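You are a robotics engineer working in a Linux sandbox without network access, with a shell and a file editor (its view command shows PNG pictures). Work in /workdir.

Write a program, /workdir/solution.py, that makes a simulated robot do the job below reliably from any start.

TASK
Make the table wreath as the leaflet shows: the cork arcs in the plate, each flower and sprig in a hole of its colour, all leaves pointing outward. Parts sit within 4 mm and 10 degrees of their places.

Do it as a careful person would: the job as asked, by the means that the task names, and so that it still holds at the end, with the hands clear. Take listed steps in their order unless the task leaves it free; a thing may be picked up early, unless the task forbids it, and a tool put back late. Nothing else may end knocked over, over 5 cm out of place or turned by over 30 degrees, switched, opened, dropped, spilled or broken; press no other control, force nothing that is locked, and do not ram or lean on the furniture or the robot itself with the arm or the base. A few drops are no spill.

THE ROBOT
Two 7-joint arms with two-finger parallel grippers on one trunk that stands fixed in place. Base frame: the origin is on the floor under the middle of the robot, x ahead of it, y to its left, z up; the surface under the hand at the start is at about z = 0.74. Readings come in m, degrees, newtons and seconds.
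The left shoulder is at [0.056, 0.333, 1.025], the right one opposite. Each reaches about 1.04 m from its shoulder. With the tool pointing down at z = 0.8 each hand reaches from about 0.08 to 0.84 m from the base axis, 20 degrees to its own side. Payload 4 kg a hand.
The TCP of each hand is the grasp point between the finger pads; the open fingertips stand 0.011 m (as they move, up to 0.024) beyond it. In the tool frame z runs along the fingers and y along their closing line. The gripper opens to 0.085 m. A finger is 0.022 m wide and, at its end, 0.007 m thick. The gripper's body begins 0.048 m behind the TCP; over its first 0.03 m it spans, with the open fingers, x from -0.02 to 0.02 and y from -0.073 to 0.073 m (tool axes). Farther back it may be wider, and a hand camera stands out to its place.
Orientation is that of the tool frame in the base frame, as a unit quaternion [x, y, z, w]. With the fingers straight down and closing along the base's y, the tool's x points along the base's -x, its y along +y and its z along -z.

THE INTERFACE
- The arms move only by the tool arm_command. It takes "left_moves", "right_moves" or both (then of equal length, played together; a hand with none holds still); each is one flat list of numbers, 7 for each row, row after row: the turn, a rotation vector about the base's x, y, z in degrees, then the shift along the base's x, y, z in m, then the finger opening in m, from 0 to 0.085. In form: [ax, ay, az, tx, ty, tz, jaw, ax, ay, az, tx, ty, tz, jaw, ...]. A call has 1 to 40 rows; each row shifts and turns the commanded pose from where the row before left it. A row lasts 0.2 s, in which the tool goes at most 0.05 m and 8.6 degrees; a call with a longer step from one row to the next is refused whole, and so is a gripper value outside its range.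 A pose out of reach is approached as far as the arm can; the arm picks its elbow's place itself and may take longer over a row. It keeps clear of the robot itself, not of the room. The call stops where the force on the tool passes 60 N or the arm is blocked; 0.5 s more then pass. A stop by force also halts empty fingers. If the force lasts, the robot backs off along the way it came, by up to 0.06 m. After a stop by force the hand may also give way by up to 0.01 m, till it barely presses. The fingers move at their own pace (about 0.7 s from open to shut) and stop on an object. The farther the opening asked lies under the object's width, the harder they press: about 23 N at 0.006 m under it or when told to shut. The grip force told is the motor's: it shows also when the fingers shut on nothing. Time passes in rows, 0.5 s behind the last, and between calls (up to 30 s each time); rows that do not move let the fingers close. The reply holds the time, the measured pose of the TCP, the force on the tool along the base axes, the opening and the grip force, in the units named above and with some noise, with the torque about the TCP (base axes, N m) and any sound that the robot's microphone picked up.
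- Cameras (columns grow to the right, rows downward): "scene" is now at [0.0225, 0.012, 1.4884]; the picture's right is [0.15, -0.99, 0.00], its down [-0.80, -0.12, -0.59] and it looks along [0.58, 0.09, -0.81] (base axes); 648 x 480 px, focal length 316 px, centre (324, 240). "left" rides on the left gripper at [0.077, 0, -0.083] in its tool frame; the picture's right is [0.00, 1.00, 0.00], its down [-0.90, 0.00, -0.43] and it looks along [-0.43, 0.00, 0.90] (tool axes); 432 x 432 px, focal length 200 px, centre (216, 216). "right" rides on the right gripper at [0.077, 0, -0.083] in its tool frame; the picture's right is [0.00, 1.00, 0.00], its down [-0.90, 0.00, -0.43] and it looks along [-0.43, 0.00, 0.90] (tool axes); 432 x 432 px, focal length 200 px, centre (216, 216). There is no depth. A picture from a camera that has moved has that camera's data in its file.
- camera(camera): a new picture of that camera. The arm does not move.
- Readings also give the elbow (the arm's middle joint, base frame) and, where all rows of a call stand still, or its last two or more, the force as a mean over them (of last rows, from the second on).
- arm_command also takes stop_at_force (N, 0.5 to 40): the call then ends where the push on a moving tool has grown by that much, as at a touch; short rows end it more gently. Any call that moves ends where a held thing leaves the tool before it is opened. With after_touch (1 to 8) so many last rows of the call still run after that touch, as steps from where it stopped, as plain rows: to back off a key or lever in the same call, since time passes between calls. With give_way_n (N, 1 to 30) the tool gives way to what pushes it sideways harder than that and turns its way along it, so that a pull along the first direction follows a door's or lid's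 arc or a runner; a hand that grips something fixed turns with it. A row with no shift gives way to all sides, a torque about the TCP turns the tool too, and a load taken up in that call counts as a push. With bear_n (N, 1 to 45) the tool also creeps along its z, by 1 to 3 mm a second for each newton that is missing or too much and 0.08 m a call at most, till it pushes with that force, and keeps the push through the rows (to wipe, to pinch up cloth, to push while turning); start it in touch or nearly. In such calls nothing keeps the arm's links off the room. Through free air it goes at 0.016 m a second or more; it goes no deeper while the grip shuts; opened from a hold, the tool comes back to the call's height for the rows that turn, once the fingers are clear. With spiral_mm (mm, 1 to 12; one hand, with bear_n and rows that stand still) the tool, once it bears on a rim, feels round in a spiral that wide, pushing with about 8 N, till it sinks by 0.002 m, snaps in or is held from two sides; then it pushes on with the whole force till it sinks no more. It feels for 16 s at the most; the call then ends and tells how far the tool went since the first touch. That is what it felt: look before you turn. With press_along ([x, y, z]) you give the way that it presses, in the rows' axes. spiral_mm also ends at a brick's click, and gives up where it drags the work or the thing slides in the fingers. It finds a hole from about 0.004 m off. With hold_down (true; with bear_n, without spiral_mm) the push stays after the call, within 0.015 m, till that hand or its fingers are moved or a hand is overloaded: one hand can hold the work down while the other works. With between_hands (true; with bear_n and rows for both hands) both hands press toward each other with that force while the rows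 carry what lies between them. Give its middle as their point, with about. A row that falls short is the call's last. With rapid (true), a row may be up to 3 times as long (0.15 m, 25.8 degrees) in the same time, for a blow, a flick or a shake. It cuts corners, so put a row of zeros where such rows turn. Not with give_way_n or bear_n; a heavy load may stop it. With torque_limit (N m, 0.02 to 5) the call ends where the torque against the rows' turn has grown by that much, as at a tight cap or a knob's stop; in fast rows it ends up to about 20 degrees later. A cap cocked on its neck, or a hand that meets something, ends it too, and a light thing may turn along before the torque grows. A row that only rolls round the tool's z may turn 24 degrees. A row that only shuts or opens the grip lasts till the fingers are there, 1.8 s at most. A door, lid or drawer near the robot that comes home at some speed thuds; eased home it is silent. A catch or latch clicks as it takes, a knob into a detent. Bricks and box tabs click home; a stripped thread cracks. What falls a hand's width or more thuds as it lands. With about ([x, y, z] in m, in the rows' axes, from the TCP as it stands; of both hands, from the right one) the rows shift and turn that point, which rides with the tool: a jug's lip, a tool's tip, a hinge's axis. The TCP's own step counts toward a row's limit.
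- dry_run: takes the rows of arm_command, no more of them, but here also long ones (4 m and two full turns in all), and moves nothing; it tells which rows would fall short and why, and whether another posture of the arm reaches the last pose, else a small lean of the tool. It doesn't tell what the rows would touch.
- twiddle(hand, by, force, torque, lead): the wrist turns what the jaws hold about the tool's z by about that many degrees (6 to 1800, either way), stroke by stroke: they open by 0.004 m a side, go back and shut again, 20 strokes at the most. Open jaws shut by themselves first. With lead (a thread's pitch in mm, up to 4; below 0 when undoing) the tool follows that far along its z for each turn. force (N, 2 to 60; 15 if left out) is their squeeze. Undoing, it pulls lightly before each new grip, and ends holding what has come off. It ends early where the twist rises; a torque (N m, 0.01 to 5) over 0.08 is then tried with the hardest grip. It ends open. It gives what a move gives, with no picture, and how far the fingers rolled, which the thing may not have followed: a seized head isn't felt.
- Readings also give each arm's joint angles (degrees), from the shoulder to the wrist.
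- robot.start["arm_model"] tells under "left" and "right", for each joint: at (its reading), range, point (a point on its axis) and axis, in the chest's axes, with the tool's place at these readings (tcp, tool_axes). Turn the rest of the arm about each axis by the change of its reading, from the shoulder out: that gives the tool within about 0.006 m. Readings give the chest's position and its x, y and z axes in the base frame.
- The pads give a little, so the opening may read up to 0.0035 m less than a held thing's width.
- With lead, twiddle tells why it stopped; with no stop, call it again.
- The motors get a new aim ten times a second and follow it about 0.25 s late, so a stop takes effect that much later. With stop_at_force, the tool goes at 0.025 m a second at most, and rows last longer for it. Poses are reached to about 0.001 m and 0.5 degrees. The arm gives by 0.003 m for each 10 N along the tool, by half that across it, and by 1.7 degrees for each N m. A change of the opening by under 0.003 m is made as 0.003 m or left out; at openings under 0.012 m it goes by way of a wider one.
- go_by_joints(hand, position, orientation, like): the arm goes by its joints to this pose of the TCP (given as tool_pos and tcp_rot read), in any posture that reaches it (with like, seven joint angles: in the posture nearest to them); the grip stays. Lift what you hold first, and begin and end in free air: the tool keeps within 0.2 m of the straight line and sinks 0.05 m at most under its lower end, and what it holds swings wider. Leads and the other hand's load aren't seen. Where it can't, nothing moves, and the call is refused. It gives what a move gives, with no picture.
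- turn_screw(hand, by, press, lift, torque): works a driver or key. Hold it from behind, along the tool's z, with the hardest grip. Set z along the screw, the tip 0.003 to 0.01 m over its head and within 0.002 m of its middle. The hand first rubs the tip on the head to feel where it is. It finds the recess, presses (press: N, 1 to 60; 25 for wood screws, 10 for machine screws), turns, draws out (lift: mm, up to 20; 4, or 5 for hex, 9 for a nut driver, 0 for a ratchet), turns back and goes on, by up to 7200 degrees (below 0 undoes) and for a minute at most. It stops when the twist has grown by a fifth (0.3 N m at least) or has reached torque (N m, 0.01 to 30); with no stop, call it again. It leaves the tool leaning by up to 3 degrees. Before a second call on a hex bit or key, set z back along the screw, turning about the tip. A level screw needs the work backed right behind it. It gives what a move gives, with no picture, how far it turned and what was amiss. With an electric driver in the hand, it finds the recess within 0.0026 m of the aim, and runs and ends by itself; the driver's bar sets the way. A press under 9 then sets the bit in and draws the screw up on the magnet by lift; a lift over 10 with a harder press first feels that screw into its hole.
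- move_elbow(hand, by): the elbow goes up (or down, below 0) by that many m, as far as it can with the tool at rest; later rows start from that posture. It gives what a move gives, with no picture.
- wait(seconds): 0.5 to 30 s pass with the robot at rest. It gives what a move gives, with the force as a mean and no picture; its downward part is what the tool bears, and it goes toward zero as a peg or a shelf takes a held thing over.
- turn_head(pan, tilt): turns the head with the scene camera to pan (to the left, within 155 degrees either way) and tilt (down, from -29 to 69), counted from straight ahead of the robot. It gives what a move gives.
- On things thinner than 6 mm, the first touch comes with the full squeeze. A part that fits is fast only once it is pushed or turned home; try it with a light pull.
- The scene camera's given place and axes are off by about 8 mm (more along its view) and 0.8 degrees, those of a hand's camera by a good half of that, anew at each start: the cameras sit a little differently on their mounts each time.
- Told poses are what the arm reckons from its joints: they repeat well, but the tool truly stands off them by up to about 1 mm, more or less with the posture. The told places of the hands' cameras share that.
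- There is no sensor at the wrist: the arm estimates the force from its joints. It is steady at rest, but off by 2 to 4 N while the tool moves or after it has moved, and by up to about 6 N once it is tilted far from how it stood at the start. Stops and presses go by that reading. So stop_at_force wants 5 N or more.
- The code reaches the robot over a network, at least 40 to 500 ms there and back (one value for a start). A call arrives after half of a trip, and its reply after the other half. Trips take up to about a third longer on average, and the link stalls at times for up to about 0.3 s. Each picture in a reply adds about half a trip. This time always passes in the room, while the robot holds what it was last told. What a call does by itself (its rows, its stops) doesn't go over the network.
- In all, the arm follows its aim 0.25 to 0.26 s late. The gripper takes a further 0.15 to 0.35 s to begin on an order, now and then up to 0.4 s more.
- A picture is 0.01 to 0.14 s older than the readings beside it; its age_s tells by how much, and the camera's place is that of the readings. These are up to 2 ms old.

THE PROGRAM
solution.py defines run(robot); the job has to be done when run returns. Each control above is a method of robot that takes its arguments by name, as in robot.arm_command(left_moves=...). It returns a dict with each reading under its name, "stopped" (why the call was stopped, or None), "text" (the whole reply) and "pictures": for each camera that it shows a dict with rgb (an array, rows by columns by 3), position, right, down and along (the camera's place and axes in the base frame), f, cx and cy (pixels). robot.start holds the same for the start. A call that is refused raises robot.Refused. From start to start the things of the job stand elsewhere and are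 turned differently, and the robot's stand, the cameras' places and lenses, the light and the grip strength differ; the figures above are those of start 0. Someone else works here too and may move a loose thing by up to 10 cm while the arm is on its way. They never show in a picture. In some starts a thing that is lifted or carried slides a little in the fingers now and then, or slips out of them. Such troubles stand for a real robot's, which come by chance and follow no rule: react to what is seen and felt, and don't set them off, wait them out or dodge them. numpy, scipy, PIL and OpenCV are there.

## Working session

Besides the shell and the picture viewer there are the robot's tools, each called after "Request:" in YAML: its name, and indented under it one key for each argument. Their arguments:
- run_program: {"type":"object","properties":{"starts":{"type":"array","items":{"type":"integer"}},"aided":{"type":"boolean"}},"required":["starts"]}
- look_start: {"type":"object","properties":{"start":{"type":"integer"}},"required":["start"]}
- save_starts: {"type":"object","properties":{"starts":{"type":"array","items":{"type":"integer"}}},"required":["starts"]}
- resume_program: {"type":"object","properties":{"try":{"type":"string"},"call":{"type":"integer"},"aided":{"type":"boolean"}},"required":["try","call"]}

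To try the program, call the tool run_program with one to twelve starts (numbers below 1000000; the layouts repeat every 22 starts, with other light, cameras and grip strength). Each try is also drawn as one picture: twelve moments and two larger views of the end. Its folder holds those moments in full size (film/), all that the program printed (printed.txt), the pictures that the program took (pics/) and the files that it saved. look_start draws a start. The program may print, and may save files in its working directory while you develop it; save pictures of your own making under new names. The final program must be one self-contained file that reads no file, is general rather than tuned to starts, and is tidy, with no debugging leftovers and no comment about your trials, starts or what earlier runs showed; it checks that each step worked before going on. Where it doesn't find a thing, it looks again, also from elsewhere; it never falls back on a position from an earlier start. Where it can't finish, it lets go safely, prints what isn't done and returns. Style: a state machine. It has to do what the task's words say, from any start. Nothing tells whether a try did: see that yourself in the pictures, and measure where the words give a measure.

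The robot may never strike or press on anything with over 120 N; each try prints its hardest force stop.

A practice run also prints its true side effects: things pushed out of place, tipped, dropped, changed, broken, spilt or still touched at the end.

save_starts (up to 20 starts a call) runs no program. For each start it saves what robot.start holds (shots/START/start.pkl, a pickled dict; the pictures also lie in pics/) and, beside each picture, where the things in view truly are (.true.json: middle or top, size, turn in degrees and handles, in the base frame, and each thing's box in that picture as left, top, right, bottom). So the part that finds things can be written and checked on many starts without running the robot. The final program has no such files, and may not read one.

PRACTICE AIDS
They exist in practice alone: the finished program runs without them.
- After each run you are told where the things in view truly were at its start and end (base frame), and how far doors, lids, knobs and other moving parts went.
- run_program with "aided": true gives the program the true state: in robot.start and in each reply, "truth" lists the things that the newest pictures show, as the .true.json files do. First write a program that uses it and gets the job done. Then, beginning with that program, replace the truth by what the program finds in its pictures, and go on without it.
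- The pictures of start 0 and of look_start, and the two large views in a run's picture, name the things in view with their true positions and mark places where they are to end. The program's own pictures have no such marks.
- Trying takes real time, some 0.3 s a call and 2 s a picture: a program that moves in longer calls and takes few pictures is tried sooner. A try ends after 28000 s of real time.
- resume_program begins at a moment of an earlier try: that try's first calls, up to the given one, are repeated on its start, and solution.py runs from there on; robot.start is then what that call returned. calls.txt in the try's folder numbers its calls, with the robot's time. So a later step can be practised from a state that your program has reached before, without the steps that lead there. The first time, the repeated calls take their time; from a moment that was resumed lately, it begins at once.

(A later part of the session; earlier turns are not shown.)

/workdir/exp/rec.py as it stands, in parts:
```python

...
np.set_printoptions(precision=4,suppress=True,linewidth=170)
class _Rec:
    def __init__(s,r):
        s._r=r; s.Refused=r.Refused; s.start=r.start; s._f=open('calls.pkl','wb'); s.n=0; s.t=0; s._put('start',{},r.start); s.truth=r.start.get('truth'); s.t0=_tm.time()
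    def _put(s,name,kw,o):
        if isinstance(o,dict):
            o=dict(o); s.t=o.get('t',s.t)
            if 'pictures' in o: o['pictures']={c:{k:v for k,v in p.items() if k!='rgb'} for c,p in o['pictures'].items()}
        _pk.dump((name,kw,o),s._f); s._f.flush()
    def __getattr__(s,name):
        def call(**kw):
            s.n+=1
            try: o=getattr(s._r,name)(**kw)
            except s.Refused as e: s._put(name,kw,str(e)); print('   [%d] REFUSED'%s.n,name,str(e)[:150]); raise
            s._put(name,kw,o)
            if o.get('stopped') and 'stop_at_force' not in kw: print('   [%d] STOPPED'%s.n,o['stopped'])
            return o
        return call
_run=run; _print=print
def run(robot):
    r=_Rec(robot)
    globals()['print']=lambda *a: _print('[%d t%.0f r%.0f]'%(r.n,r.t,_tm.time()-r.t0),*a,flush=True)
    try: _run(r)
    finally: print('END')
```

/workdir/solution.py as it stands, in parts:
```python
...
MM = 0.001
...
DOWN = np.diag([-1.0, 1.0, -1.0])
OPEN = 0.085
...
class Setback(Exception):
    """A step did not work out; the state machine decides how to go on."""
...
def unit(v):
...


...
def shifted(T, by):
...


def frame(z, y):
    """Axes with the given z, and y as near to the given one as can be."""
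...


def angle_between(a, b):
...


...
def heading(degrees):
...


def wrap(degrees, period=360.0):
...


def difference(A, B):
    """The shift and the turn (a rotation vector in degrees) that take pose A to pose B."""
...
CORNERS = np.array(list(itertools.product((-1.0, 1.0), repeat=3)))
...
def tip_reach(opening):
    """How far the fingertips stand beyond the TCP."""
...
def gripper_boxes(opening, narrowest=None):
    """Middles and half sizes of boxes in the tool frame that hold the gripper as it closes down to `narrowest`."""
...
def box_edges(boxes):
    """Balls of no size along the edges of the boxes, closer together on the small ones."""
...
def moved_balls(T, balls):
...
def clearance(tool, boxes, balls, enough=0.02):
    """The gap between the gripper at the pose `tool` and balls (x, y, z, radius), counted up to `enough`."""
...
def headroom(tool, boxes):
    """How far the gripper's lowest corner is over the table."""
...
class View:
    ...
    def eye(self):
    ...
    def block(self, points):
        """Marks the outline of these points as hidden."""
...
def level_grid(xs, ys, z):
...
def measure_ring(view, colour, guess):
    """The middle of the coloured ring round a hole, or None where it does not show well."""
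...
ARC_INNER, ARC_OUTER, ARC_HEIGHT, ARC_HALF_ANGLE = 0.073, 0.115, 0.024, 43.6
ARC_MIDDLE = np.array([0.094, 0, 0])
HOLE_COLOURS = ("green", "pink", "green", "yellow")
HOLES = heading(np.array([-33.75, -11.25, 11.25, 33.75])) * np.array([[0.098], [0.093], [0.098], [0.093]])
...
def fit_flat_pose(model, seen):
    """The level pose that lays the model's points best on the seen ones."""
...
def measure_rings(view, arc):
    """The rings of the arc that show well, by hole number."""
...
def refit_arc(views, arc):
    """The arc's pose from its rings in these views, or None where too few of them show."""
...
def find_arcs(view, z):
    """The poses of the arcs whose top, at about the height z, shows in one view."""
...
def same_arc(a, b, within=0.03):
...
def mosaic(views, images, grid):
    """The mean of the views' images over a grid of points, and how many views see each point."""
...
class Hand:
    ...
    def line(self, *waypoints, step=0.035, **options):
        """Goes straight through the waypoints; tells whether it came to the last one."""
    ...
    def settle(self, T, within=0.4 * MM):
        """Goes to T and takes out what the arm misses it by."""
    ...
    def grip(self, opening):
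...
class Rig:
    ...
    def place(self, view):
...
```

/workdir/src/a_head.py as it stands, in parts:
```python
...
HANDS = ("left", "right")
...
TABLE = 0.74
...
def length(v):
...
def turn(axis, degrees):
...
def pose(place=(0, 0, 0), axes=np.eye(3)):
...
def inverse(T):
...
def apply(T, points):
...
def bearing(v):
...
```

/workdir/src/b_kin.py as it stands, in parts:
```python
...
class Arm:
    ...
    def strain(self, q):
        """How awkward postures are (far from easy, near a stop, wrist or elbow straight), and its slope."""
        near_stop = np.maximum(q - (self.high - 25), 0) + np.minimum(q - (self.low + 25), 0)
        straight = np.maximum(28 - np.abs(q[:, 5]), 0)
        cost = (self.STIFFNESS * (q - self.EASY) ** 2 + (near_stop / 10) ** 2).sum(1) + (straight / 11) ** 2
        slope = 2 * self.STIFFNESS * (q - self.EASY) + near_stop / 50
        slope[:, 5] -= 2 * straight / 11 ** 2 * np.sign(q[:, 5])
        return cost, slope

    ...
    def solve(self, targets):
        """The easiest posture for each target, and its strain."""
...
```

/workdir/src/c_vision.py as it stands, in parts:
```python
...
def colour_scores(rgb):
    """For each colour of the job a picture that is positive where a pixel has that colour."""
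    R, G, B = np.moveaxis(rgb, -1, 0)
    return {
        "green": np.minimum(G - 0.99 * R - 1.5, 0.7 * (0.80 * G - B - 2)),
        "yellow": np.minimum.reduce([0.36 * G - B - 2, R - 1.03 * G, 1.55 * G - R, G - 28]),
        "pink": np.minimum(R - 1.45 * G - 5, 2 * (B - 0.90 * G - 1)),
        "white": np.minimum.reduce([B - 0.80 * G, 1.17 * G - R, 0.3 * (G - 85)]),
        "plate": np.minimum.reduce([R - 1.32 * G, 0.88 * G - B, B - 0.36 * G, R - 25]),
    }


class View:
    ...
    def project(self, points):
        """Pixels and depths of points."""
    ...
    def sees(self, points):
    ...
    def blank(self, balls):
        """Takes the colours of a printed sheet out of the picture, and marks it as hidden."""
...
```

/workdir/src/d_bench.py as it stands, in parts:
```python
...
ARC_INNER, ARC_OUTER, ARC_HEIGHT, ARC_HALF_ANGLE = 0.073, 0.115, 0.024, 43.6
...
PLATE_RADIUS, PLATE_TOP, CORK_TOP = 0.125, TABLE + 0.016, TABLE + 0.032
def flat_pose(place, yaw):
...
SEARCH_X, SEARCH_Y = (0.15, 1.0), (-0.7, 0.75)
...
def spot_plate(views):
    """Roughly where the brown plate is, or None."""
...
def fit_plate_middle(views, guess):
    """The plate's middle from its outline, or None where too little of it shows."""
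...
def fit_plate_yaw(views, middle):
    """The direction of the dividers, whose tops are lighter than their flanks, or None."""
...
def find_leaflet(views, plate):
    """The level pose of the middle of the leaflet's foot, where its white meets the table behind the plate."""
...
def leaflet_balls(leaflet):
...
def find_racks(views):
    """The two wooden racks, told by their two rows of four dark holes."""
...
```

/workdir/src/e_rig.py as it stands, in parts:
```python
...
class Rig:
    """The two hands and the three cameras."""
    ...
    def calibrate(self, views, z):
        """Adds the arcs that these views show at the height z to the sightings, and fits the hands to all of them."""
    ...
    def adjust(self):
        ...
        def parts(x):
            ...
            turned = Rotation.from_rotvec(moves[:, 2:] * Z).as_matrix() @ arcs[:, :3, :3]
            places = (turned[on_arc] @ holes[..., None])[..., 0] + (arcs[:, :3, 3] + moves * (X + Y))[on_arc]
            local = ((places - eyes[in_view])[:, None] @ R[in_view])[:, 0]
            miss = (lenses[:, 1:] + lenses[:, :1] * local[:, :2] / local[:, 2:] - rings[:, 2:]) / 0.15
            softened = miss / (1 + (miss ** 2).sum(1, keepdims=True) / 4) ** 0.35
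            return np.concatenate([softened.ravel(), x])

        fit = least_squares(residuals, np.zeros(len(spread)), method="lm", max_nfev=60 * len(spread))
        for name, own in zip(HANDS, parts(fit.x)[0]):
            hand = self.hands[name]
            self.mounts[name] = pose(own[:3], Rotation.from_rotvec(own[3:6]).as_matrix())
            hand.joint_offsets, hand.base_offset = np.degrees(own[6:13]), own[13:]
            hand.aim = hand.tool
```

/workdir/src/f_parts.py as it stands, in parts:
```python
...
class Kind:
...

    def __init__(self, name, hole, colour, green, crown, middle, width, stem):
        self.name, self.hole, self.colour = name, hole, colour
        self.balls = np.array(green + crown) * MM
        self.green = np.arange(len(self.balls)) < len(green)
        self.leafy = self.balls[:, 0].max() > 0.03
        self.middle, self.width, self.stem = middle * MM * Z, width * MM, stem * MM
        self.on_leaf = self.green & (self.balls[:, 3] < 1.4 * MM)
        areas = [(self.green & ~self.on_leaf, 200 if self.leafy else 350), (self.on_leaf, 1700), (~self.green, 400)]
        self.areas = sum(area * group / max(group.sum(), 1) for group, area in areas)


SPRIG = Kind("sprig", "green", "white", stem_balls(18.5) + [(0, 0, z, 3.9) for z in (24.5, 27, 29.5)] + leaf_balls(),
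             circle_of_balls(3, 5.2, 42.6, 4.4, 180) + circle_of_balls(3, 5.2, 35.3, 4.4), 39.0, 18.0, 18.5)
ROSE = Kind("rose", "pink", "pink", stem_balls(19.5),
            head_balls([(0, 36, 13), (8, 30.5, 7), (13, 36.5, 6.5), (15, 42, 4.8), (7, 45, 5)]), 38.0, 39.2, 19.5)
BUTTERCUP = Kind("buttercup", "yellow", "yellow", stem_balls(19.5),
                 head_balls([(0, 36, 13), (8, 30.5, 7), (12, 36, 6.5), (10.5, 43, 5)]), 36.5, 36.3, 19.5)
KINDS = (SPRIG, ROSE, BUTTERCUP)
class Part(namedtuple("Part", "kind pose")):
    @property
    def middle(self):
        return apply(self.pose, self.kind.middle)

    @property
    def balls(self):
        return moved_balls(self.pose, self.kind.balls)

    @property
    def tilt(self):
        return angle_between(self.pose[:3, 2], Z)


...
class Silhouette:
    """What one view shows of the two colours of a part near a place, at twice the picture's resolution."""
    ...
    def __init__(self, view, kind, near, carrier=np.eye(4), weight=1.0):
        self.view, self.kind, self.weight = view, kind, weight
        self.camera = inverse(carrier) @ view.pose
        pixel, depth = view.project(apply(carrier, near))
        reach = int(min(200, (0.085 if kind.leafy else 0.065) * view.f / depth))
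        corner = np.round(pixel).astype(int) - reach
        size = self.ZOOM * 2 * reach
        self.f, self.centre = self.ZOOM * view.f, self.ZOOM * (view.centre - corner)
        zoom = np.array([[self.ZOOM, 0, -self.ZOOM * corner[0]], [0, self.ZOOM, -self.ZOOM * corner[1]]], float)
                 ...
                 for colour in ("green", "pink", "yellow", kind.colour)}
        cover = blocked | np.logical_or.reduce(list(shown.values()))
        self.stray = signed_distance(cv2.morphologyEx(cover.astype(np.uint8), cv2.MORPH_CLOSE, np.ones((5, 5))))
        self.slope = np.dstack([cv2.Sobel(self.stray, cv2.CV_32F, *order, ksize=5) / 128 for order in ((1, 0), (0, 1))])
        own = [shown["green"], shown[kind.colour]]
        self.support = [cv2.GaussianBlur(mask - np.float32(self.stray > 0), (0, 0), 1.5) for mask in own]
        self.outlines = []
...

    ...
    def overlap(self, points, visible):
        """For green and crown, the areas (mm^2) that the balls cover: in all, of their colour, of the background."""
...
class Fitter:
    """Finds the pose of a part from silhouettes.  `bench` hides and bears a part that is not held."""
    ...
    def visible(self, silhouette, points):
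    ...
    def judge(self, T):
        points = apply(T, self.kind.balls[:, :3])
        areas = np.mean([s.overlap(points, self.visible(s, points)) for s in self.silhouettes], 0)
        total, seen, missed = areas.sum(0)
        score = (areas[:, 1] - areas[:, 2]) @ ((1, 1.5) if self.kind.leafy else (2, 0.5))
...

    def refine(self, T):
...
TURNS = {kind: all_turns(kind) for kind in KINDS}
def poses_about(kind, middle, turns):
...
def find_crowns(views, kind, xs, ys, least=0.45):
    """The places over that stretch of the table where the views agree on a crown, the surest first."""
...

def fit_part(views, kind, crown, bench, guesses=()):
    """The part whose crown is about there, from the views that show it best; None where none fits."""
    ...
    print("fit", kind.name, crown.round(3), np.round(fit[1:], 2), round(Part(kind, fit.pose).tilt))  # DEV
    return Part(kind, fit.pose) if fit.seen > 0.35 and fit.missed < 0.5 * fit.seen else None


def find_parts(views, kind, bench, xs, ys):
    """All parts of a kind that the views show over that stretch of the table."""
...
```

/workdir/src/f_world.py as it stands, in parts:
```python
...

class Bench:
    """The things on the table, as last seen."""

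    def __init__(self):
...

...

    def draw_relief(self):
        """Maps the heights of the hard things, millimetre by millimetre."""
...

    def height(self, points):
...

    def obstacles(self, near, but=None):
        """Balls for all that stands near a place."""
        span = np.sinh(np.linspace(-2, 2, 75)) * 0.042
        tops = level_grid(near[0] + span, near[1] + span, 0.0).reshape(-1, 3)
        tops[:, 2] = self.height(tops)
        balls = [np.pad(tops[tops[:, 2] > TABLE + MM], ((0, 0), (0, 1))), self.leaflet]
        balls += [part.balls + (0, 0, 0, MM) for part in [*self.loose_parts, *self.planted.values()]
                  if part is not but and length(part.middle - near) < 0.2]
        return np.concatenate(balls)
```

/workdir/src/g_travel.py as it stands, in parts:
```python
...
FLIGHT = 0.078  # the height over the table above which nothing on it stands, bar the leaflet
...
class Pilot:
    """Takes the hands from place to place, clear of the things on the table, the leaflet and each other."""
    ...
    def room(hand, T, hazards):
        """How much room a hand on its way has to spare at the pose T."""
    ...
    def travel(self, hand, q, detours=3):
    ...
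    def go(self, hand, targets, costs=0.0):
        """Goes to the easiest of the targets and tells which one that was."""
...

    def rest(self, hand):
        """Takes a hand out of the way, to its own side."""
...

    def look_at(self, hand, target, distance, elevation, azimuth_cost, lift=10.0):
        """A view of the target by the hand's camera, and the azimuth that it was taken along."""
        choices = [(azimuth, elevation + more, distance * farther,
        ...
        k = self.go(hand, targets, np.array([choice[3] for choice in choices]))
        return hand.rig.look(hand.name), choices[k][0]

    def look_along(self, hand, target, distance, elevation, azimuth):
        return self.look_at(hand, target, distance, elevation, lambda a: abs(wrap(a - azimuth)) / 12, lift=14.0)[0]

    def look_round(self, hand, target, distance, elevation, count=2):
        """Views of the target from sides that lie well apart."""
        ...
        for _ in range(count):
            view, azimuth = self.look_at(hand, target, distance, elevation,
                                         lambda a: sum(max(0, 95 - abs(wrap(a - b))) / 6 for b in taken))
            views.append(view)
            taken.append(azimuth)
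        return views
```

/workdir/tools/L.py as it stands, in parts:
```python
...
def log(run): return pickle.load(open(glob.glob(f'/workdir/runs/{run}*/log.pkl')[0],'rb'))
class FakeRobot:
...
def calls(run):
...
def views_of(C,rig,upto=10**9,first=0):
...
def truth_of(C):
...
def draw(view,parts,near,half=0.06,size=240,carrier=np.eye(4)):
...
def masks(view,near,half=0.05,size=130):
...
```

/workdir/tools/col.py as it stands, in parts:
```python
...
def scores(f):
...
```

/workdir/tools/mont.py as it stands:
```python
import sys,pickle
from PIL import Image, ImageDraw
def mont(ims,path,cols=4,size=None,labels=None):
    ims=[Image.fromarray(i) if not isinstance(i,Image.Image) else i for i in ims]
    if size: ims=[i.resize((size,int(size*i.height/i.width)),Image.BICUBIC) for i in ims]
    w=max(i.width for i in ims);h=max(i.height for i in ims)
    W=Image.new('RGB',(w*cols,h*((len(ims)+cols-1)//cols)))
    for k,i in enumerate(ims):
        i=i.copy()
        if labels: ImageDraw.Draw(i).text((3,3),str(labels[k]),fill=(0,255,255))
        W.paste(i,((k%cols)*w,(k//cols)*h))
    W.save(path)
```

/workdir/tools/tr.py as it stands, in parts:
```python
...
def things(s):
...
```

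View /workdir/tmp/a.png

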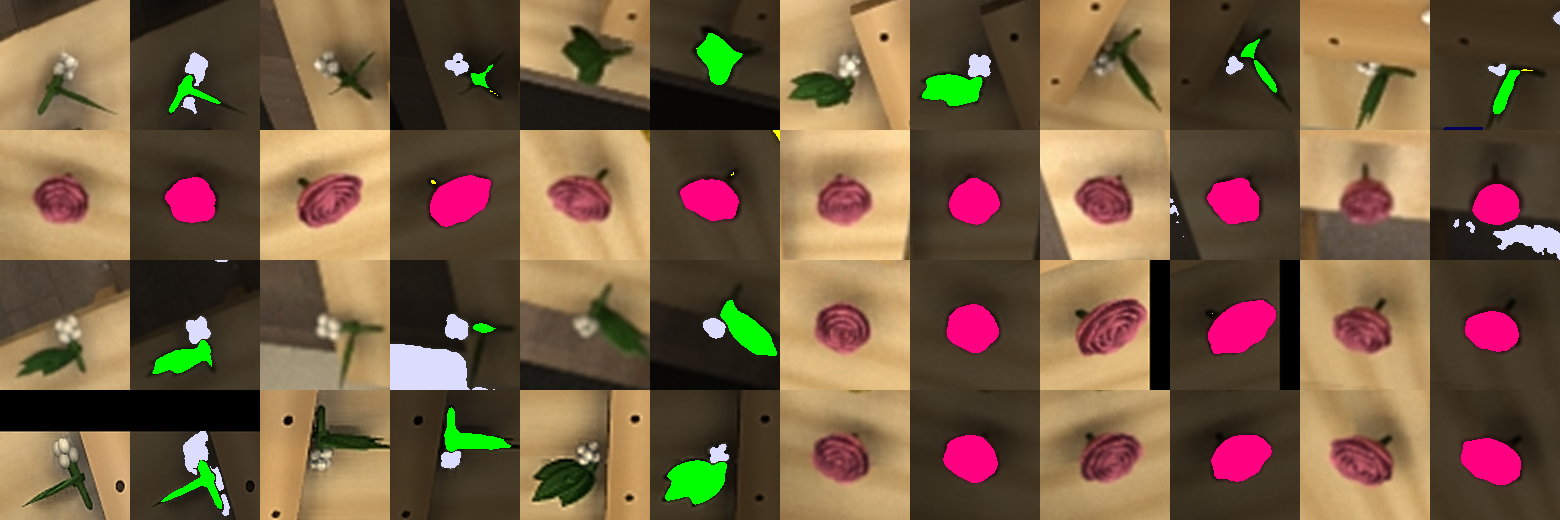

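```bash
cd /workdir && python3 - <<'E'
s=open('/workdir/src/c_vision.py').read()
s=s.replace('np.minimum(G - 0.99 * R - 1.5, 0.7 * (0.80 * G - B - 2))','np.minimum(G - (0.84 + 0.0008 * G) * R - 1, 0.7 * (0.78 * G - B - 1.5))')
s=s.replace('R - 1.03 * G, 1.55 * G - R, G - 28]','R - 1.08 * G, 1.55 * G - R, G - 36]')
open('/workdir/src/c_vision.py','w').write(s)
s=open('/workdir/src/e_rig.py').read()
s=s.replace('''        for name, own in zip(HANDS, parts(fit.x)[0]):
''','''        hands, _, moves = parts(fit.x)
        self.sighted_arcs = [pose(arc[:3, 3] + move * (X + Y), turn(Z, np.degrees(move[2])) @ arc[:3, :3])
                             for arc, move in zip(arcs, moves)]
        for name, own in zip(HANDS, hands):
''')
open('/workdir/src/e_rig.py','w').write(s)
s=open('/workdir/src/f_parts.py').read()
s=s.replace("""        self.view, self.kind, self.weight = view, kind, weight
        self.camera = inverse(carrier) @ view.pose
        pixel, depth = view.project(apply(carrier, near))
""","""        pixel, depth = view.project(apply(carrier, near))
        self.view, self.kind, self.weight = view, kind, weight * min(1.0, 0.16 / depth)
        self.camera = inverse(carrier) @ view.pose
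""")
s=s.replace("        areas = np.mean([s.overlap(points, self.visible(s, points)) for s in self.silhouettes], 0)\n",
"        areas = np.average([s.overlap(points, self.visible(s, points)) for s in self.silhouettes], 0,\n                           [s.weight ** 2 for s in self.silhouettes])\n")
s=s.replace("fit.seen > 0.35 and fit.missed < 0.5 * fit.seen","fit.seen > 0.3 and fit.missed < 0.8 * fit.seen")
open('/workdir/src/f_parts.py','w').write(s)
E
cat > tmp/t_survey.py <<'E'
import sys,time; sys.path.insert(0,'/workdir/tools')
import L
from L import *
L.print=lambda *a:None
ims=[];lab=[]
for s in sys.argv[1:]:
    C=calls(f'009_start{s}'); rig=Rig(FakeRobot(C[0][2])); V=views_of(C,rig); tr=truth_of(C); scene,V=V[0],V[1:]
    rig.calibrate(V,TABLE+ARC_HEIGHT)
    b=Bench(); m=fit_plate_middle(V,spot_plate(V)); yaw=fit_plate_yaw(V,m); lf=find_leaflet(V,m); print(s,'plate',m,round(yaw,1),[(t['centre'],t['yaw']) for t in tr if 'plate' in t['name']],lf[:2,3],round(bearing(lf[:3,0])),len(rig.sighted_arcs))
    b.plate=flat_pose((*m[:2],CORK_TOP),yaw); b.leaflet=leaflet_balls(lf)
    for v in V: v.blank(b.leaflet)
    b.racks=find_racks(V); b.loose_arcs=rig.sighted_arcs; b.draw_relief()
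    print('  racks',[(r.pose[:2,3].round(3),round(bearing(r.pose[:3,0]))) for r in b.racks])
    for kind in KINDS:
        t0=time.time(); P=find_parts(V,kind,b,np.arange(*SEARCH_X,0.004),np.arange(*SEARCH_Y,0.004)); out=[]
        for p in P:
            c=p.middle; mid=apply(p.pose,(0.0232,0,0.0235) if kind.leafy else (0,0,0.025))
            t=min([t for t in tr if kind.name in t['name']],key=lambda t:length(t['centre']-mid)); e=length(t['centre']-mid)
            out.append(f't{p.tilt:.0f}'+(f'={t["tilt"]} e{e*1e3:.0f}' if e<0.02 else f'@{c[0]:.2f},{c[1]:.2f}'))
            if (kind.leafy and (e>0.02 or abs(p.tilt-t['tilt'])>15)):
                vs=sorted((v for v in V if v.sees(c[None])[0]),key=lambda v:length(v.eye-c))[:2]
                for v in vs: ims.append(draw(v,[p],p.middle,size=130)); lab.append(f'{s} {p.tilt:.0f}')
        print('  ',kind.name,len(P),round(time.time()-t0,1),' | '.join(out))
mont(ims,'/workdir/tmp/a.png',cols=12,labels=lab)
E
python3 tmp/t_survey.py 0 3 7 16 17 20
```

```text
0 plate [0.4734 0.1243 0.756 ] 0.0 [([0.475, 0.125, 0.748], -90.0)] [0.7366 0.2096] 2 4
  racks [(array([ 0.466, -0.219]), 0), (array([0.453, 0.454]), 1)]
   sprig 7 6.2 t81@0.66,-0.13 | t7@0.50,-0.19 | t6=4 e3 | t84=78 e1 | t51@0.55,-0.27 | t91=90 e3 | t80@0.37,-0.28
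   rose 4 2.6 t45=0 e10 | t28=0 e8 | t29=0 e7 | t26=0 e8
   buttercup 5 2.3 t7=0 e3 | t7=0 e2 | t28=0 e6 | t90=90 e2 | t146=0 e12
3 plate [ 0.5314 -0.0888  0.756 ] -2.6 [([0.533, -0.09, 0.748], 177.0)] [ 0.6967 -0.0671] 2 4
  racks [(array([ 0.494, -0.42 ]), 0), (array([0.468, 0.27 ]), 0)]
   sprig 8 9.5 t32=37 e3 | t7@0.50,-0.35 | t10@0.61,-0.39 | t81=78 e2 | t6=4 e2 | t82@0.50,-0.48 | t80@0.64,-0.52 | t78@0.72,-0.40
   rose 4 3.9 t36=0 e7 | t38=0 e10 | t32=0 e10 | t41=0 e13
   buttercup 4 4.0 t15=0 e3 | t60=62 e2 | t25=0 e4 | t16=0 e6
7 plate [0.5538 0.1265 0.756 ] 2.4 [([0.555, 0.127, 0.748], -88.0)] [0.7721 0.0794] -6 4
  racks [(array([ 0.519, -0.224]), 0), (array([0.518, 0.468]), 0)]
   sprig 8 8.7 t80=78 e4 | t46@0.57,-0.17 | t7=4 e2 | t5@0.56,-0.25 | t81=78 e5 | t125@0.72,-0.10 | t87@0.73,-0.17 | t83=78 e3
   rose 4 3.5 t47=0 e10 | t50=0 e10 | t25=0 e8 | t26=0 e7
   buttercup 4 2.7 t3=0 e3 | t3=0 e2 | t3=0 e3 | t57=0 e7
16 plate [ 0.4744 -0.0764  0.756 ] 9.2 [([0.477, -0.077, 0.748], -81.0)] [ 0.817  -0.0643] -2 4
  racks [(array([ 0.568, -0.424]), 0), (array([0.567, 0.269]), 0)]
   sprig 12 7.6 t68=68 e2 | t79@0.61,-0.33 | t6=4 e3 | t6@0.61,-0.45 | t81@0.70,-0.33 | t79@0.76,-0.36 | t5@0.53,-0.45 | t80=78 e4 | t98@0.80,0.74 | t94@0.79,0.73 | t102@0.80,0.72 | t100@0.81,0.74
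   rose 4 3.5 t32=0 e7 | t16=0 e7 | t41=0 e11 | t51=0 e12
   buttercup 4 3.5 t38=0 e4 | t11=0 e2 | t9=0 e4 | t55=0 e6
17 plate [ 0.6205 -0.0828  0.756 ] 0.6 [([0.623, -0.083, 0.748], -89.0)] [ 0.8714 -0.0595] -2 4
  racks [(array([ 0.618, -0.423]), 0), (array([0.618, 0.269]), 0)]
   sprig 9 5.9 t57=57 e1 | t79=78 e4 | t79@0.67,-0.32 | t73@0.49,-0.51 | t81@0.59,-0.50 | t78=78 e4 | t105@0.83,0.71 | t79@0.74,-0.26 | t105@0.82,0.70
   rose 4 2.9 t41=0 e9 | t36=0 e9 | t26=0 e8 | t48=0 e13
   buttercup 5 4.0 t2=0 e1 | t42=0 e7 | t135=132 e3 | t53=0 e5 | t125=0 e16
20 plate [0.4858 0.0349 0.756 ] -4.0 [([0.487, 0.034, 0.748], 176.0)] [0.8028 0.0631] -8 4
  racks [(array([ 0.569, -0.323]), 0), (array([0.568, 0.369]), 0)]
   sprig 10 11.8 t56@0.71,-0.28 | t3@0.68,-0.35 | t64=66 e3 | t82@0.78,-0.35 | t6=4 e3 | t5@0.61,-0.35 | t4@0.53,-0.35 | t82=78 e3 | t57@0.72,-0.28 | t83@0.77,-0.34
   rose 4 3.6 t0=0 e2 | t33=0 e8 | t33=0 e8 | t20=0 e7
   buttercup 4 3.4 t8=0 e3 | t35=0 e5 | t40=0 e5 | t81=81 e2
```

View /workdir/tmp/a.png

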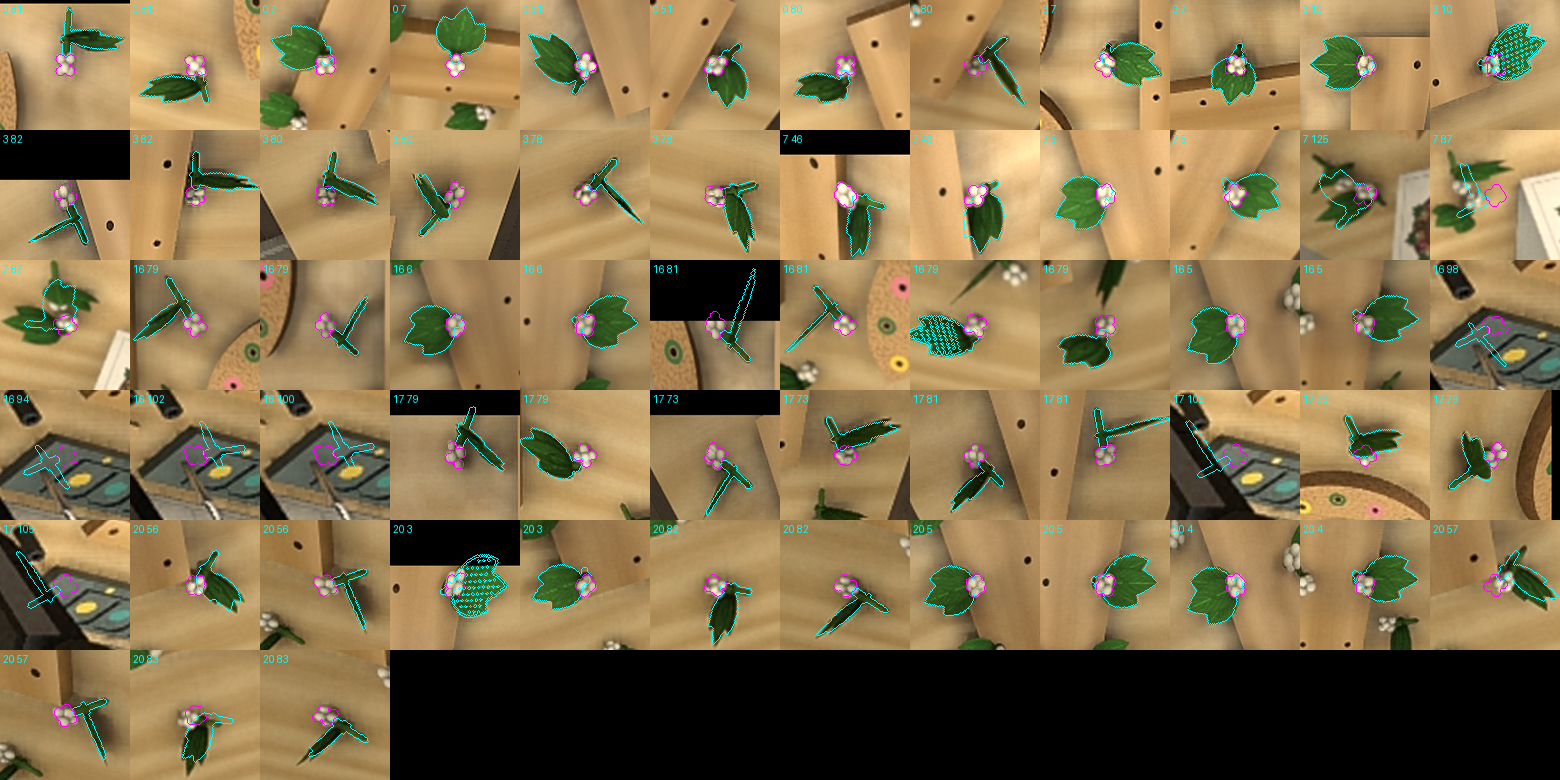

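```bash
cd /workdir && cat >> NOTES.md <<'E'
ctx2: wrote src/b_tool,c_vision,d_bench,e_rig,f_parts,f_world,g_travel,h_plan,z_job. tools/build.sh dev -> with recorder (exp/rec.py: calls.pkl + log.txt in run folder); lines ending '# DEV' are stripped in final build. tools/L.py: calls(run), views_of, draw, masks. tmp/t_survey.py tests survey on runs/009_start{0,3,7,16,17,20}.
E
python3 - <<'E'
s=open('/workdir/src/b_kin.py').read()
s=s.replace('''        straight = np.maximum(28 - np.abs(q[:, 5]), 0)
        cost = (self.STIFFNESS * (q - self.EASY) ** 2 + (near_stop / 10) ** 2).sum(1) + (straight / 11) ** 2
''','''        straight, stretched = np.maximum(28 - np.abs(q[:, 5]), 0), np.maximum(50 - q[:, 3], 0)
        cost = (self.STIFFNESS * (q - self.EASY) ** 2 + (near_stop / 12) ** 2).sum(1)
        cost += (straight / 11) ** 2 + (stretched / 13) ** 2
''').replace("near_stop / 50","near_stop / 72")
open('/workdir/src/b_kin.py','w').write(s)

s=open('/workdir/src/f_parts.py').read()
s=s.replace("def __init__(self, name, hole, colour, green, crown, middle, width, stem):","def __init__(self, name, hole, colour, green, crown, middle, width):")
s=s.replace("self.middle, self.width, self.stem = middle * MM * Z, width * MM, stem * MM","self.middle, self.width = middle * MM * Z, width * MM")
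s=s.replace("39.0, 18.0, 18.5)","39.0, 17.8)").replace("39.2, 19.5)","39.2)").replace("36.3, 19.5)","36.3)")
s=s.replace('''        cover = blocked | np.logical_or.reduce(list(shown.values()))
''','''        cover = blocked | np.logical_or.reduce(list(shown.values()))
        if not kind.leafy:
            light = cv2.warpAffine(view.rgb[..., 0], zoom, (size, size))
            cover |= light < 0.5 * cv2.morphologyEx(light, cv2.MORPH_CLOSE, np.ones((1 + reach // 3,) * 2))
''')
a=s.index("def fit_part(")
s=s[:a]+'''def silhouettes_of(views, kind, crown):
    """Silhouettes from the views that show a crown at that place best."""
    margin = 0.015 * np.array([X, -X, Y, -Y])
    views = [view for view in views if view.sees(crown + margin).sum() >= 2]
    views.sort(key=lambda view: length(view.eye - crown) / view.sees(crown + 3 * margin).mean().clip(0.3))
    return [Silhouette(view, kind, crown) for view in views[:4]]


def levelled(kind, T):
    """A flower's pose, spun about its stem so that its y axis is level."""
    return T if kind.leafy else pose(T[:3, 3], frame(T[:3, 2], np.cross(Z, T[:3, 2]) + 1e-6 * Y))


def find_parts(views, kind, bench, xs, ys):
    """All parts of a kind that the views show over that stretch of the table, the surest first."""
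    fits = []
    for crown in find_crowns(views, kind, xs, ys):
        silhouettes = silhouettes_of(views, kind, crown)
        if silhouettes and not bench.is_planted(kind, crown):
            fits.append(Fitter(silhouettes, bench).best(poses_about(kind, crown, TURNS[kind])))
            print("  fit", kind.name, crown.round(3), np.round(fits[-1][1:], 2), round(Part(kind, fits[-1].pose).tilt))  # DEV
    parts = []
    for fit in sorted(fits, key=lambda fit: fit.missed - fit.seen):
        part = Part(kind, levelled(kind, fit.pose))
        twin = any(length(part.middle - known.middle) < 0.7 * kind.width or length(part.centre - known.centre) < 0.012
                   for known in parts)
        if fit.seen > 0.3 and fit.missed < 0.8 * fit.seen and not twin and not bench.is_planted(kind, part.middle):
            parts.append(part)
    return parts


def slipped_poses(kind, T, grip):
    """Poses, in the tool frame, that a part at T may have after sliding about the point `grip`."""
    spins = [pose(axes=turn(Z, angle)) for angle in ((-40, -20, 0, 20, 40) if kind.leafy else (0,))]
    return [pose(grip + dx * X + dz * Z, turn(Y, swing)) @ pose(-grip) @ T @ spin for spin in spins
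            for swing in (0, -12, 12, -25, 25, -45, 45, -70, 70) for dx in (0, -0.006, 0.006) for dz in (0, 0.006)]


def picture_shift(before, after, points):
    """How far (m) a held thing at these points of the later view has moved between two views of its hand."""
    pixels, depths = after.project(points)
    mask = np.zeros_like(after.blocked)
    cv2.fillConvexPoly(mask, cv2.convexHull(pixels.astype(np.int32)), 1)
    coloured = np.logical_or.reduce([before.scores[colour] > 0 for colour in ("green", "white", "pink", "yellow")])
    rows, columns = np.nonzero((mask > 0) & (before.blocked == 0) & coloured)
    if len(rows) < 60:
        return np.inf
    old, new = (np.log(view.rgb + 15) for view in (before, after))
    old, new = (image - cv2.GaussianBlur(image, (0, 0), 5) for image in (old, new))
    shifts = np.array(list(itertools.product(range(-9, 10), repeat=2)))
    patch = unit(old[rows, columns].ravel())
    match = np.array([patch @ unit(new[(rows + down) % len(new), (columns + right) % new.shape[1]].ravel())
                      for down, right in shifts])
    print("  shift", shifts[match.argmax()], match.max().round(2), match[len(match) // 2].round(2))  # DEV
    return length(shifts[match.argmax()]) * depths.mean() / after.f if match.max() > 0.4 else np.inf
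'''
s=s.replace('''    @property
    def balls(self):
        return moved_balls(self.pose, self.kind.balls)
''','''    @property
    def balls(self):
        return moved_balls(self.pose, self.kind.balls)

    @property
    def centre(self):
        return self.balls[:, :3].mean(0)
''')
open('/workdir/src/f_parts.py','w').write(s)

s=open('/workdir/src/f_world.py').read()
s=s.replace('''class Bench:
    """The things on the table, as last seen."""
''','''HOLE_DEPTH = 0.019


class Bench:
    """The things on the table, as last seen.  A hole is named by its quarter of the plate and its number on the arc."""
''')
s=s.replace('''    def draw_relief(self):''','''    def holes(self, kind):
        return [(slot, k) for slot in self.seated_arcs for k, colour in enumerate(HOLE_COLOURS) if colour == kind.hole]

    def free_holes(self, kind):
        return [hole for hole in self.holes(kind) if hole not in self.planted]

    def mouth(self, hole):
        return apply(self.seated_arcs[hole[0]], HOLES[hole[1]])

    def seat(self, hole):
        """The pose of a part that is home in the hole, with its leaf outward."""
        return flat_pose(self.mouth(hole) - HOLE_DEPTH * Z, bearing(self.mouth(hole) - self.plate[:3, 3]))

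    def is_planted(self, kind, crown):
        return any(part.kind is kind and length((part.middle - crown)[:2]) < 0.016 and crown[2] > CORK_TOP
                   for part in self.planted.values())

    def move_plate(self, plate):
        """Takes the plate's new pose, and moves what is in it along."""
        move = np.eye(4) if self.plate is None else plate @ inverse(self.plate)
        self.plate = plate
        self.seated_arcs = {slot: move @ arc for slot, arc in self.seated_arcs.items()}
        self.planted = {hole: Part(part.kind, move @ part.pose) for hole, part in self.planted.items()}
        self.draw_relief()

    def ring_offsets(self, views):
        """For the empty holes whose rings show: by how much they lie off their places."""
        offsets = {}
        for kind in KINDS:
            for hole in self.free_holes(kind):
                mouth = self.mouth(hole)
                rings = [measure_ring(view, kind.hole, mouth) for view in views if view.sees(mouth)]
                rings = [ring for ring in rings if ring is not None]
                if rings:
                    offsets[hole] = np.median(rings, 0) - mouth
        return offsets

    def locate_plate(self, views):
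        """Finds the plate by its outline, and its turn by the dividers or by the colours round the wreath."""
        guesses = [spot_plate(views)] + ([] if self.plate is None else [self.plate[:3, 3]])
        middles = [fit_plate_middle(views, guess) for guess in guesses if guess is not None]
        middle = next((middle for middle in middles if middle is not None), None)
        if middle is None:
            raise Setback("the plate is not to be seen")
        before = 0.0 if self.plate is None else bearing(self.plate[:3, 0])
        yaw = fit_plate_yaw(views, middle) if len(self.seated_arcs) < 3 else self.wreath_yaw(views, middle)
        if yaw is None:
            raise Setback("the plate's dividers are not to be seen")
        self.move_plate(flat_pose((*middle[:2], CORK_TOP), before + wrap(yaw - before, 90)))
        offsets = self.ring_offsets(views) if len(self.seated_arcs) >= 3 else {}
        if len(offsets) >= 3:
            mouths = np.array([self.mouth(hole) for hole in offsets])
            self.move_plate(fit_flat_pose(mouths, mouths + np.array(list(offsets.values()))) @ self.plate)

    def wreath_yaw(self, views, middle):
        yaws, score = np.arange(0, 90, 0.5), 0
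        for kind in (ROSE, BUTTERCUP):
            images = [cv2.GaussianBlur(np.float32(view.scores[kind.colour] > 0), (0, 0), 4) for view in views]
            local = np.array([apply(inverse(self.plate), self.planted[hole].middle if hole in self.planted
                                    else self.mouth(hole)) for hole in self.holes(kind)])
            places = np.array([apply(flat_pose((*middle[:2], CORK_TOP), yaw), local) for yaw in yaws])
            score = score + mosaic(views, images, places)[0].mean(1)
        return yaws[score.argmax()] if score.max() > 0.1 else None

    def locate_arcs(self, views):
        """The loose arcs that the views show."""
        arcs = []
        for view in views:
            for arc in find_arcs(view, TABLE + ARC_HEIGHT):
                if not any(same_arc(arc, known) for known in [*arcs, *self.seated_arcs.values()]):
                    arcs.append(arc)
        return [arc if (refit := refit_arc(views, arc)) is None else refit for arc in arcs]

    def locate_parts(self, views, middle, half):
        """Replaces what is known of the loose parts within `half` of `middle` by what the views show."""
        xs, ys = (np.arange(middle[k] - half[k] - 0.012, middle[k] + half[k] + 0.012, 4 * MM) for k in (0, 1))
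        found = [part for kind in KINDS for part in find_parts(views, kind, self, xs, ys)]
        kept = [part for part in self.loose_parts if (np.abs(part.middle - middle)[:2] > half).any()
                and all(length(part.middle - new.middle) > 0.018 for new in found)]
        self.loose_parts = kept + found

    def draw_relief(self):''')
s=s.replace('''    def obstacles(self, near, but=None):
        """Balls for all that stands near a place."""
        span = np.sinh(np.linspace(-2, 2, 75)) * 0.042
        tops = level_grid(near[0] + span, near[1] + span, 0.0).reshape(-1, 3)
        tops[:, 2] = self.height(tops)
''','''    def obstacles(self, near, but=None):
        """Balls for all that stands near a place, but for one part or arc."""
        span = np.sinh(np.linspace(-2, 2, 91)) * 0.042
        tops = level_grid(near[0] + span, near[1] + span, 0.0).reshape(-1, 3)
        tops[:, 2] = self.height(tops)
        if any(arc is but for arc in self.loose_arcs):
            local = apply(inverse(but), tops)
            within = np.abs(length(local[:, :2]) - ARC_MIDDLE[0]) < (ARC_OUTER - ARC_INNER) / 2 + 2 * MM
            tops = tops[~(within & (local[:, 0] > 0.9 * np.abs(local[:, 1])))]
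''')
open('/workdir/src/f_world.py','w').write(s)

s=open('/workdir/src/g_travel.py').read()
s=s.replace('''    def rest(self, hand):''','''    def rise(self, hand, back=0.0):
        """Draws a hand back along its fingers, and then straight up till it and its load are over all things."""
        T = hand.tool @ pose(-back * Z)
        load = moved_balls(T, hand.load)
        lowest = min([headroom(T, hand.boxes), *(load[:, 2] - load[:, 3] - TABLE)])
        if back or lowest < FLIGHT:
            hand.line(T, shifted(T, max(FLIGHT + 4 * MM - lowest, 0) * Z), step=0.02)

    def rest(self, hand):''')
s=s.replace('''        return hand.rig.look(hand.name), choices[k][0]

    def look_along(self, hand, target, distance, elevation, azimuth):
        return self.look_at(hand, target, distance, elevation, lambda a: abs(wrap(a - azimuth)) / 12, lift=14.0)[0]
''','''        return choices[k][0]

    def look(self, hand):
        view = hand.rig.look(hand.name)
        view.blank(self.bench.leaflet)
        return view

    def look_along(self, hand, target, distance, elevation, azimuth):
        self.aim_camera(hand, target, distance, elevation, lambda a: abs(wrap(a - azimuth)) / 12, lift=14.0)
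        return hand.rig.look(hand.name)
''')
s=s.replace('''    def look_at(self, hand, target, distance, elevation, azimuth_cost, lift=10.0):
        """A view of the target by the hand's camera, and the azimuth that it was taken along."""''','''    def aim_camera(self, hand, target, distance, elevation, azimuth_cost, lift=10.0):
        """Turns the hand's camera on the target, and tells the azimuth that it looks along."""
        if hand.jaw < OPEN and not len(hand.load):
            hand.grip(OPEN)''')
s=s.replace('''            view, azimuth = self.look_at(hand, target, distance, elevation,
                                         lambda a: sum(max(0, 95 - abs(wrap(a - b))) / 6 for b in taken))
            views.append(view)
            taken.append(azimuth)
''','''            taken.append(self.aim_camera(hand, target, distance, elevation,
                                         lambda a: sum(max(0, 95 - abs(wrap(a - b))) / 6 for b in taken)))
            views.append(self.look(hand))
''')
open('/workdir/src/g_travel.py','w').write(s)
E
cat > src/h_plan.py <<'E'

# ---------------------------------------------------------------- choosing grasps

# `tool` is the tool's pose in the thing's frame; `width` is the opening read in the grip, `wide` the one before it.
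Grasp = namedtuple("Grasp", "family tool width wide lean cost")
Held = namedtuple("Held", "hand kind grasp pose")  # `pose` is the thing's pose in the tool frame; an arc has no kind
Move = namedtuple("Move", "hand grasp target posture")

HOVER = 0.05  # of a stem's tip over its hole
HANDOVER_COST = 4.0


def make_grasp(family, point, depth, approach, closing, width, spare, lean, cost):
    """The grasp whose fingertips reach `depth` beyond the point."""
    tool = pose(point + (depth - tip_reach(width)) * unit(approach), frame(approach, closing))
    return Grasp(family, tool, width, width + spare, lean, cost)


def part_grasps(kind):
    """Grasps by the crown, which can plant a part, and by the leaf or the stem, which lead to a handover."""
    grasps = []
    for closing in heading(np.arange(0, 360, 30.0) + 15 * kind.leafy):
        for lean in (0, -15, 15, -30, 30) + (() if kind.leafy else (-45, 45, -65, 65, -90, 90)):
            grasp = make_grasp("crown", kind.middle, (7.5 if kind.leafy else 9) * MM, turn(closing, lean) @ -Z, closing,
                               kind.width, 0.013, lean, (min(abs(lean), 45) / 28) ** 2)
            hides_hole = kind.leafy and grasp.tool[0, 0] > 0.5
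            grasps.append(grasp._replace(cost=grasp.cost + 1.0 * hides_hole + 0.4 * kind.leafy * abs(closing[0])))
        for lean in (-78, 78, -95, 95, -120, 120, -150, 150, 180):
            point, depth = (6 * MM * Z, 4 * MM) if abs(lean) < 100 else (5 * MM * Z, (abs(lean) / 15 - 3) * MM)
            grasps.append(make_grasp("stem", point, depth, turn(closing, lean) @ -Z, closing, 5 * MM, 0.013, lean,
                                     0.5 + 1.5 * kind.leafy))
    blade = turn(Y, -7.8)
    for angle, side in itertools.product((0, -25, 25, -50, 50, -75, 75, -100, 100) if kind.leafy else (), (-1, 1)):
        grasps.append(make_grasp("leaf", np.array([31, 0, 25.6]) * MM, 6 * MM, blade @ -heading(angle),
                                 side * blade[:, 2], 3.5 * MM, 0.017, angle, 0.0))
    gripped = {"crown": ~kind.green | (length(kind.balls[:, :2]) < MM), "leaf": kind.on_leaf,
               "stem": kind.balls[:, 2] < 0.019}
    return [grasp for grasp in grasps
            if clearance(grasp.tool, sweep(grasp), kind.balls[~gripped[grasp.family]]) > 0.5 * MM]


def arc_grasps():
    return [make_grasp("arc", ARC_MIDDLE[0] * heading(angle), (11 - abs(lean) / 8) * MM,
                       turn(heading(angle), lean) @ -Z, side * heading(angle), 0.0431, 0.014, lean,
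                       (angle / 18) ** 2 + (lean / 20) ** 2)
            for angle in (0, -14, 14, -30, 30) for lean in (0, -15, 15, -30, 30) for side in (-1, 1)]


def sweep(grasp):
    return gripper_boxes(grasp.wide, grasp.width)


def arc_balls():
    bend = heading(np.linspace(-40, 40, 9))
    return np.array([(*(radius * way)[:2], -0.012, 0.013) for radius in (0.083, 0.105) for way in bend])


def drawn_back(T, by):
    return T @ pose(-by * Z)


def above(T, boxes):
    """Where a hand waits before it comes down to T."""
    near = drawn_back(T, 0.035)
    return shifted(near, max(FLIGHT + 0.012 - headroom(near, boxes), 0) * Z)


def tightness(gap, least, ample):
    return np.inf if gap < least else 4 * max(0.0, 1 - gap / ample) ** 2


GRASPS = {kind: part_grasps(kind) for kind in KINDS}
ARC_GRASPS = arc_grasps()


class Planner:
    """Chooses hands, grasps and holes by what the arms reach with ease and the fingers have room for."""

    def __init__(self, rig, bench, pilot):
        self.hands, self.bench, self.pilot = list(rig.hands.values()), bench, pilot
        self.tables, self.failed = {}, []

    @property
    def station(self):
        """The place beside the plate over which parts are handed over and looked at."""
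        x, y = self.bench.plate[:2, 3]
        return np.array([np.clip(x, 0.46, 0.53), y - np.copysign(0.17, y), TABLE + 0.15])

    def hand_for(self, place):
        return max(self.hands, key=lambda hand: hand.side * (place[1] - self.bench.plate[1, 3] / 3))

    def access(self, thing, grasps, obstacles, least):
        """For each grasp of a thing on the table, how hard it is for the fingers to get there."""
        costs = np.full(len(grasps), np.inf)
        for k, grasp in enumerate(grasps):
            T, boxes = thing @ grasp.tool, sweep(grasp)
            slant = angle_between(T[:3, 2], -Z)
            if slant < 58 and headroom(T, boxes) > 1.2 * MM:
                gap = min(clearance(drawn_back(T, back), boxes, obstacles, 6 * MM) for back in (0, 0.017, 0.035))
                shifts_and_spins = (difference(T, tried) for tried in self.failed)
                tried = sum(length(shift) < 0.012 and length(spin) < 25 for shift, spin in shifts_and_spins)
                costs[k] = (tightness(gap, least, 6 * MM) + tightness(headroom(T, boxes), 0, 5 * MM)
                            + (slant / 35) ** 2 + 3 * tried)
        return costs

    def reach(self, hand, thing, grasps, costs):
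        """Adds the arm's strain to the costs of the grasps, and gives the postures to wait in."""
        costs, postures = costs.copy(), np.zeros((len(grasps), 7))
        chosen = np.flatnonzero(np.isfinite(costs))
        if len(chosen):
            targets = np.array([thing @ grasps[k].tool for k in chosen])
            waits = np.array([above(T, sweep(grasps[k])) for T, k in zip(targets, chosen)])
            postures[chosen], strain = hand.arm.solve(waits)
            lower = hand.arm.refine(targets, postures[chosen], relax=False)[1]
            leaflet = np.array([clearance(T, sweep(grasps[k]), self.bench.leaflet) for T, k in zip(waits, chosen)])
            costs[chosen] += 0.6 * np.maximum(strain, lower) + np.where(leaflet > 0.008, 0, np.inf)
        return costs, postures

    def choose(self, thing, grasps, access, sequel):
        """The best way to take a thing, given what each grasp leads to for each hand, and its cost."""
        best = (np.inf, None)
        for hand in self.hands:
            costs, postures = self.reach(hand, thing, grasps, access + sequel(hand))
            costs += np.abs(postures - hand.joints).max(1) / 400
            k = costs.argmin()
            if costs[k] < best[0]:
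                best = (costs[k], Move(hand, grasps[k], thing @ grasps[k].tool, postures[k]))
        return best

    def seating_costs(self, hand, slot, tools):
        """How hard it is to set an arc into a quarter of the plate, for tool poses in the arc's frame."""
        targets = self.bench.slot(slot) @ np.asarray(tools)
        strain = hand.arm.solve([shifted(T, 0.075 * Z) for T in targets])[1]
        obstacles = self.bench.obstacles(apply(self.bench.slot(slot), ARC_MIDDLE))
        gaps = [clearance(T, gripper_boxes(0.053), obstacles) for T in targets]
        return 0.6 * strain + np.array([tightness(gap, 0.0, 4 * MM) for gap in gaps])

    def arc_move(self, arcs, slots, least):
        """The best of these arcs to fetch next, the quarter for it, and the way to take it."""
        tools, own = [grasp.tool for grasp in ARC_GRASPS], np.array([grasp.cost for grasp in ARC_GRASPS])
        seating = {hand: np.array([self.seating_costs(hand, slot, tools) for slot in slots]) for hand in self.hands}
        plans = []
        for arc in arcs:
            access = self.access(arc, ARC_GRASPS, self.bench.obstacles(apply(arc, ARC_MIDDLE), but=arc), least)
            plans.append(self.choose(arc, ARC_GRASPS, access + own, lambda hand: seating[hand].min(0)) + (arc,))
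        cost, move, arc = min(plans, key=lambda plan: plan[0])
        print("  arc plan", [round(plan[0], 1) for plan in plans])  # DEV
        if move is None:
            raise Setback("no way to take an arc")
        return arc, slots[seating[move.hand][:, [grasp is move.grasp for grasp in ARC_GRASPS]].argmin()], move

    def planting_costs(self, hand, kind, hole, targets):
        """How hard these tool poses are for setting a part into the hole, with its neighbours in theirs."""
        bench = self.bench
        earlier = [Part(other, bench.seat(near)).balls for other in KINDS[:KINDS.index(kind) + 1]
                   for near in bench.holes(other) if near != hole]
        obstacles = np.concatenate([bench.obstacles(bench.mouth(hole), but=bench.planted.get(hole)), *earlier])
        boxes = gripper_boxes(kind.width + 0.009, kind.width)
        costs = 0.6 * hand.arm.solve([shifted(T, (HOVER + HOLE_DEPTH) * Z) for T in targets])[1]
        for k in np.flatnonzero(np.isfinite(costs)):
            costs[k] += tightness(clearance(targets[k], boxes, obstacles, 8 * MM), MM, 8 * MM)
        return costs

    def planting_table(self, hand, kind, hole):
        """For each grasp, the cost of planting with it in that hole."""
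        key = (hand.name, hole, *np.round(self.bench.mouth(hole) / 0.02))
        if key not in self.tables:
            grasps, costs = GRASPS[kind], np.full(len(GRASPS[kind]), np.inf)
            usable = [k for k, grasp in enumerate(grasps) if grasp.family == "crown" and abs(grasp.lean) <= 45]
            targets = [self.bench.seat(hole) @ grasps[k].tool for k in usable]
            costs[usable] = self.planting_costs(hand, kind, hole, targets)
            if not kind.leafy:
                leans = np.array([grasps[k].lean for k in usable])
                costs[usable] = [costs[usable][leans == lean].min() for lean in leans]
            self.tables[key] = costs + [grasp.cost for grasp in grasps]
        return self.tables[key]

    def courtesy(self, hand, kind):
        """For each free hole, a cost that leaves to the other hand those that it reaches well."""
        holes = self.bench.free_holes(kind)
        others = np.array([min(self.planting_table(hand.other, kind, hole).min(), 5.0) for hole in holes])
        return dict(zip(holes, 0.6 * (others.max() - others)))

    def prospects(self, hand, kind):
        """For each grasp, the cost of getting from there to a planted part, with handovers where needed."""
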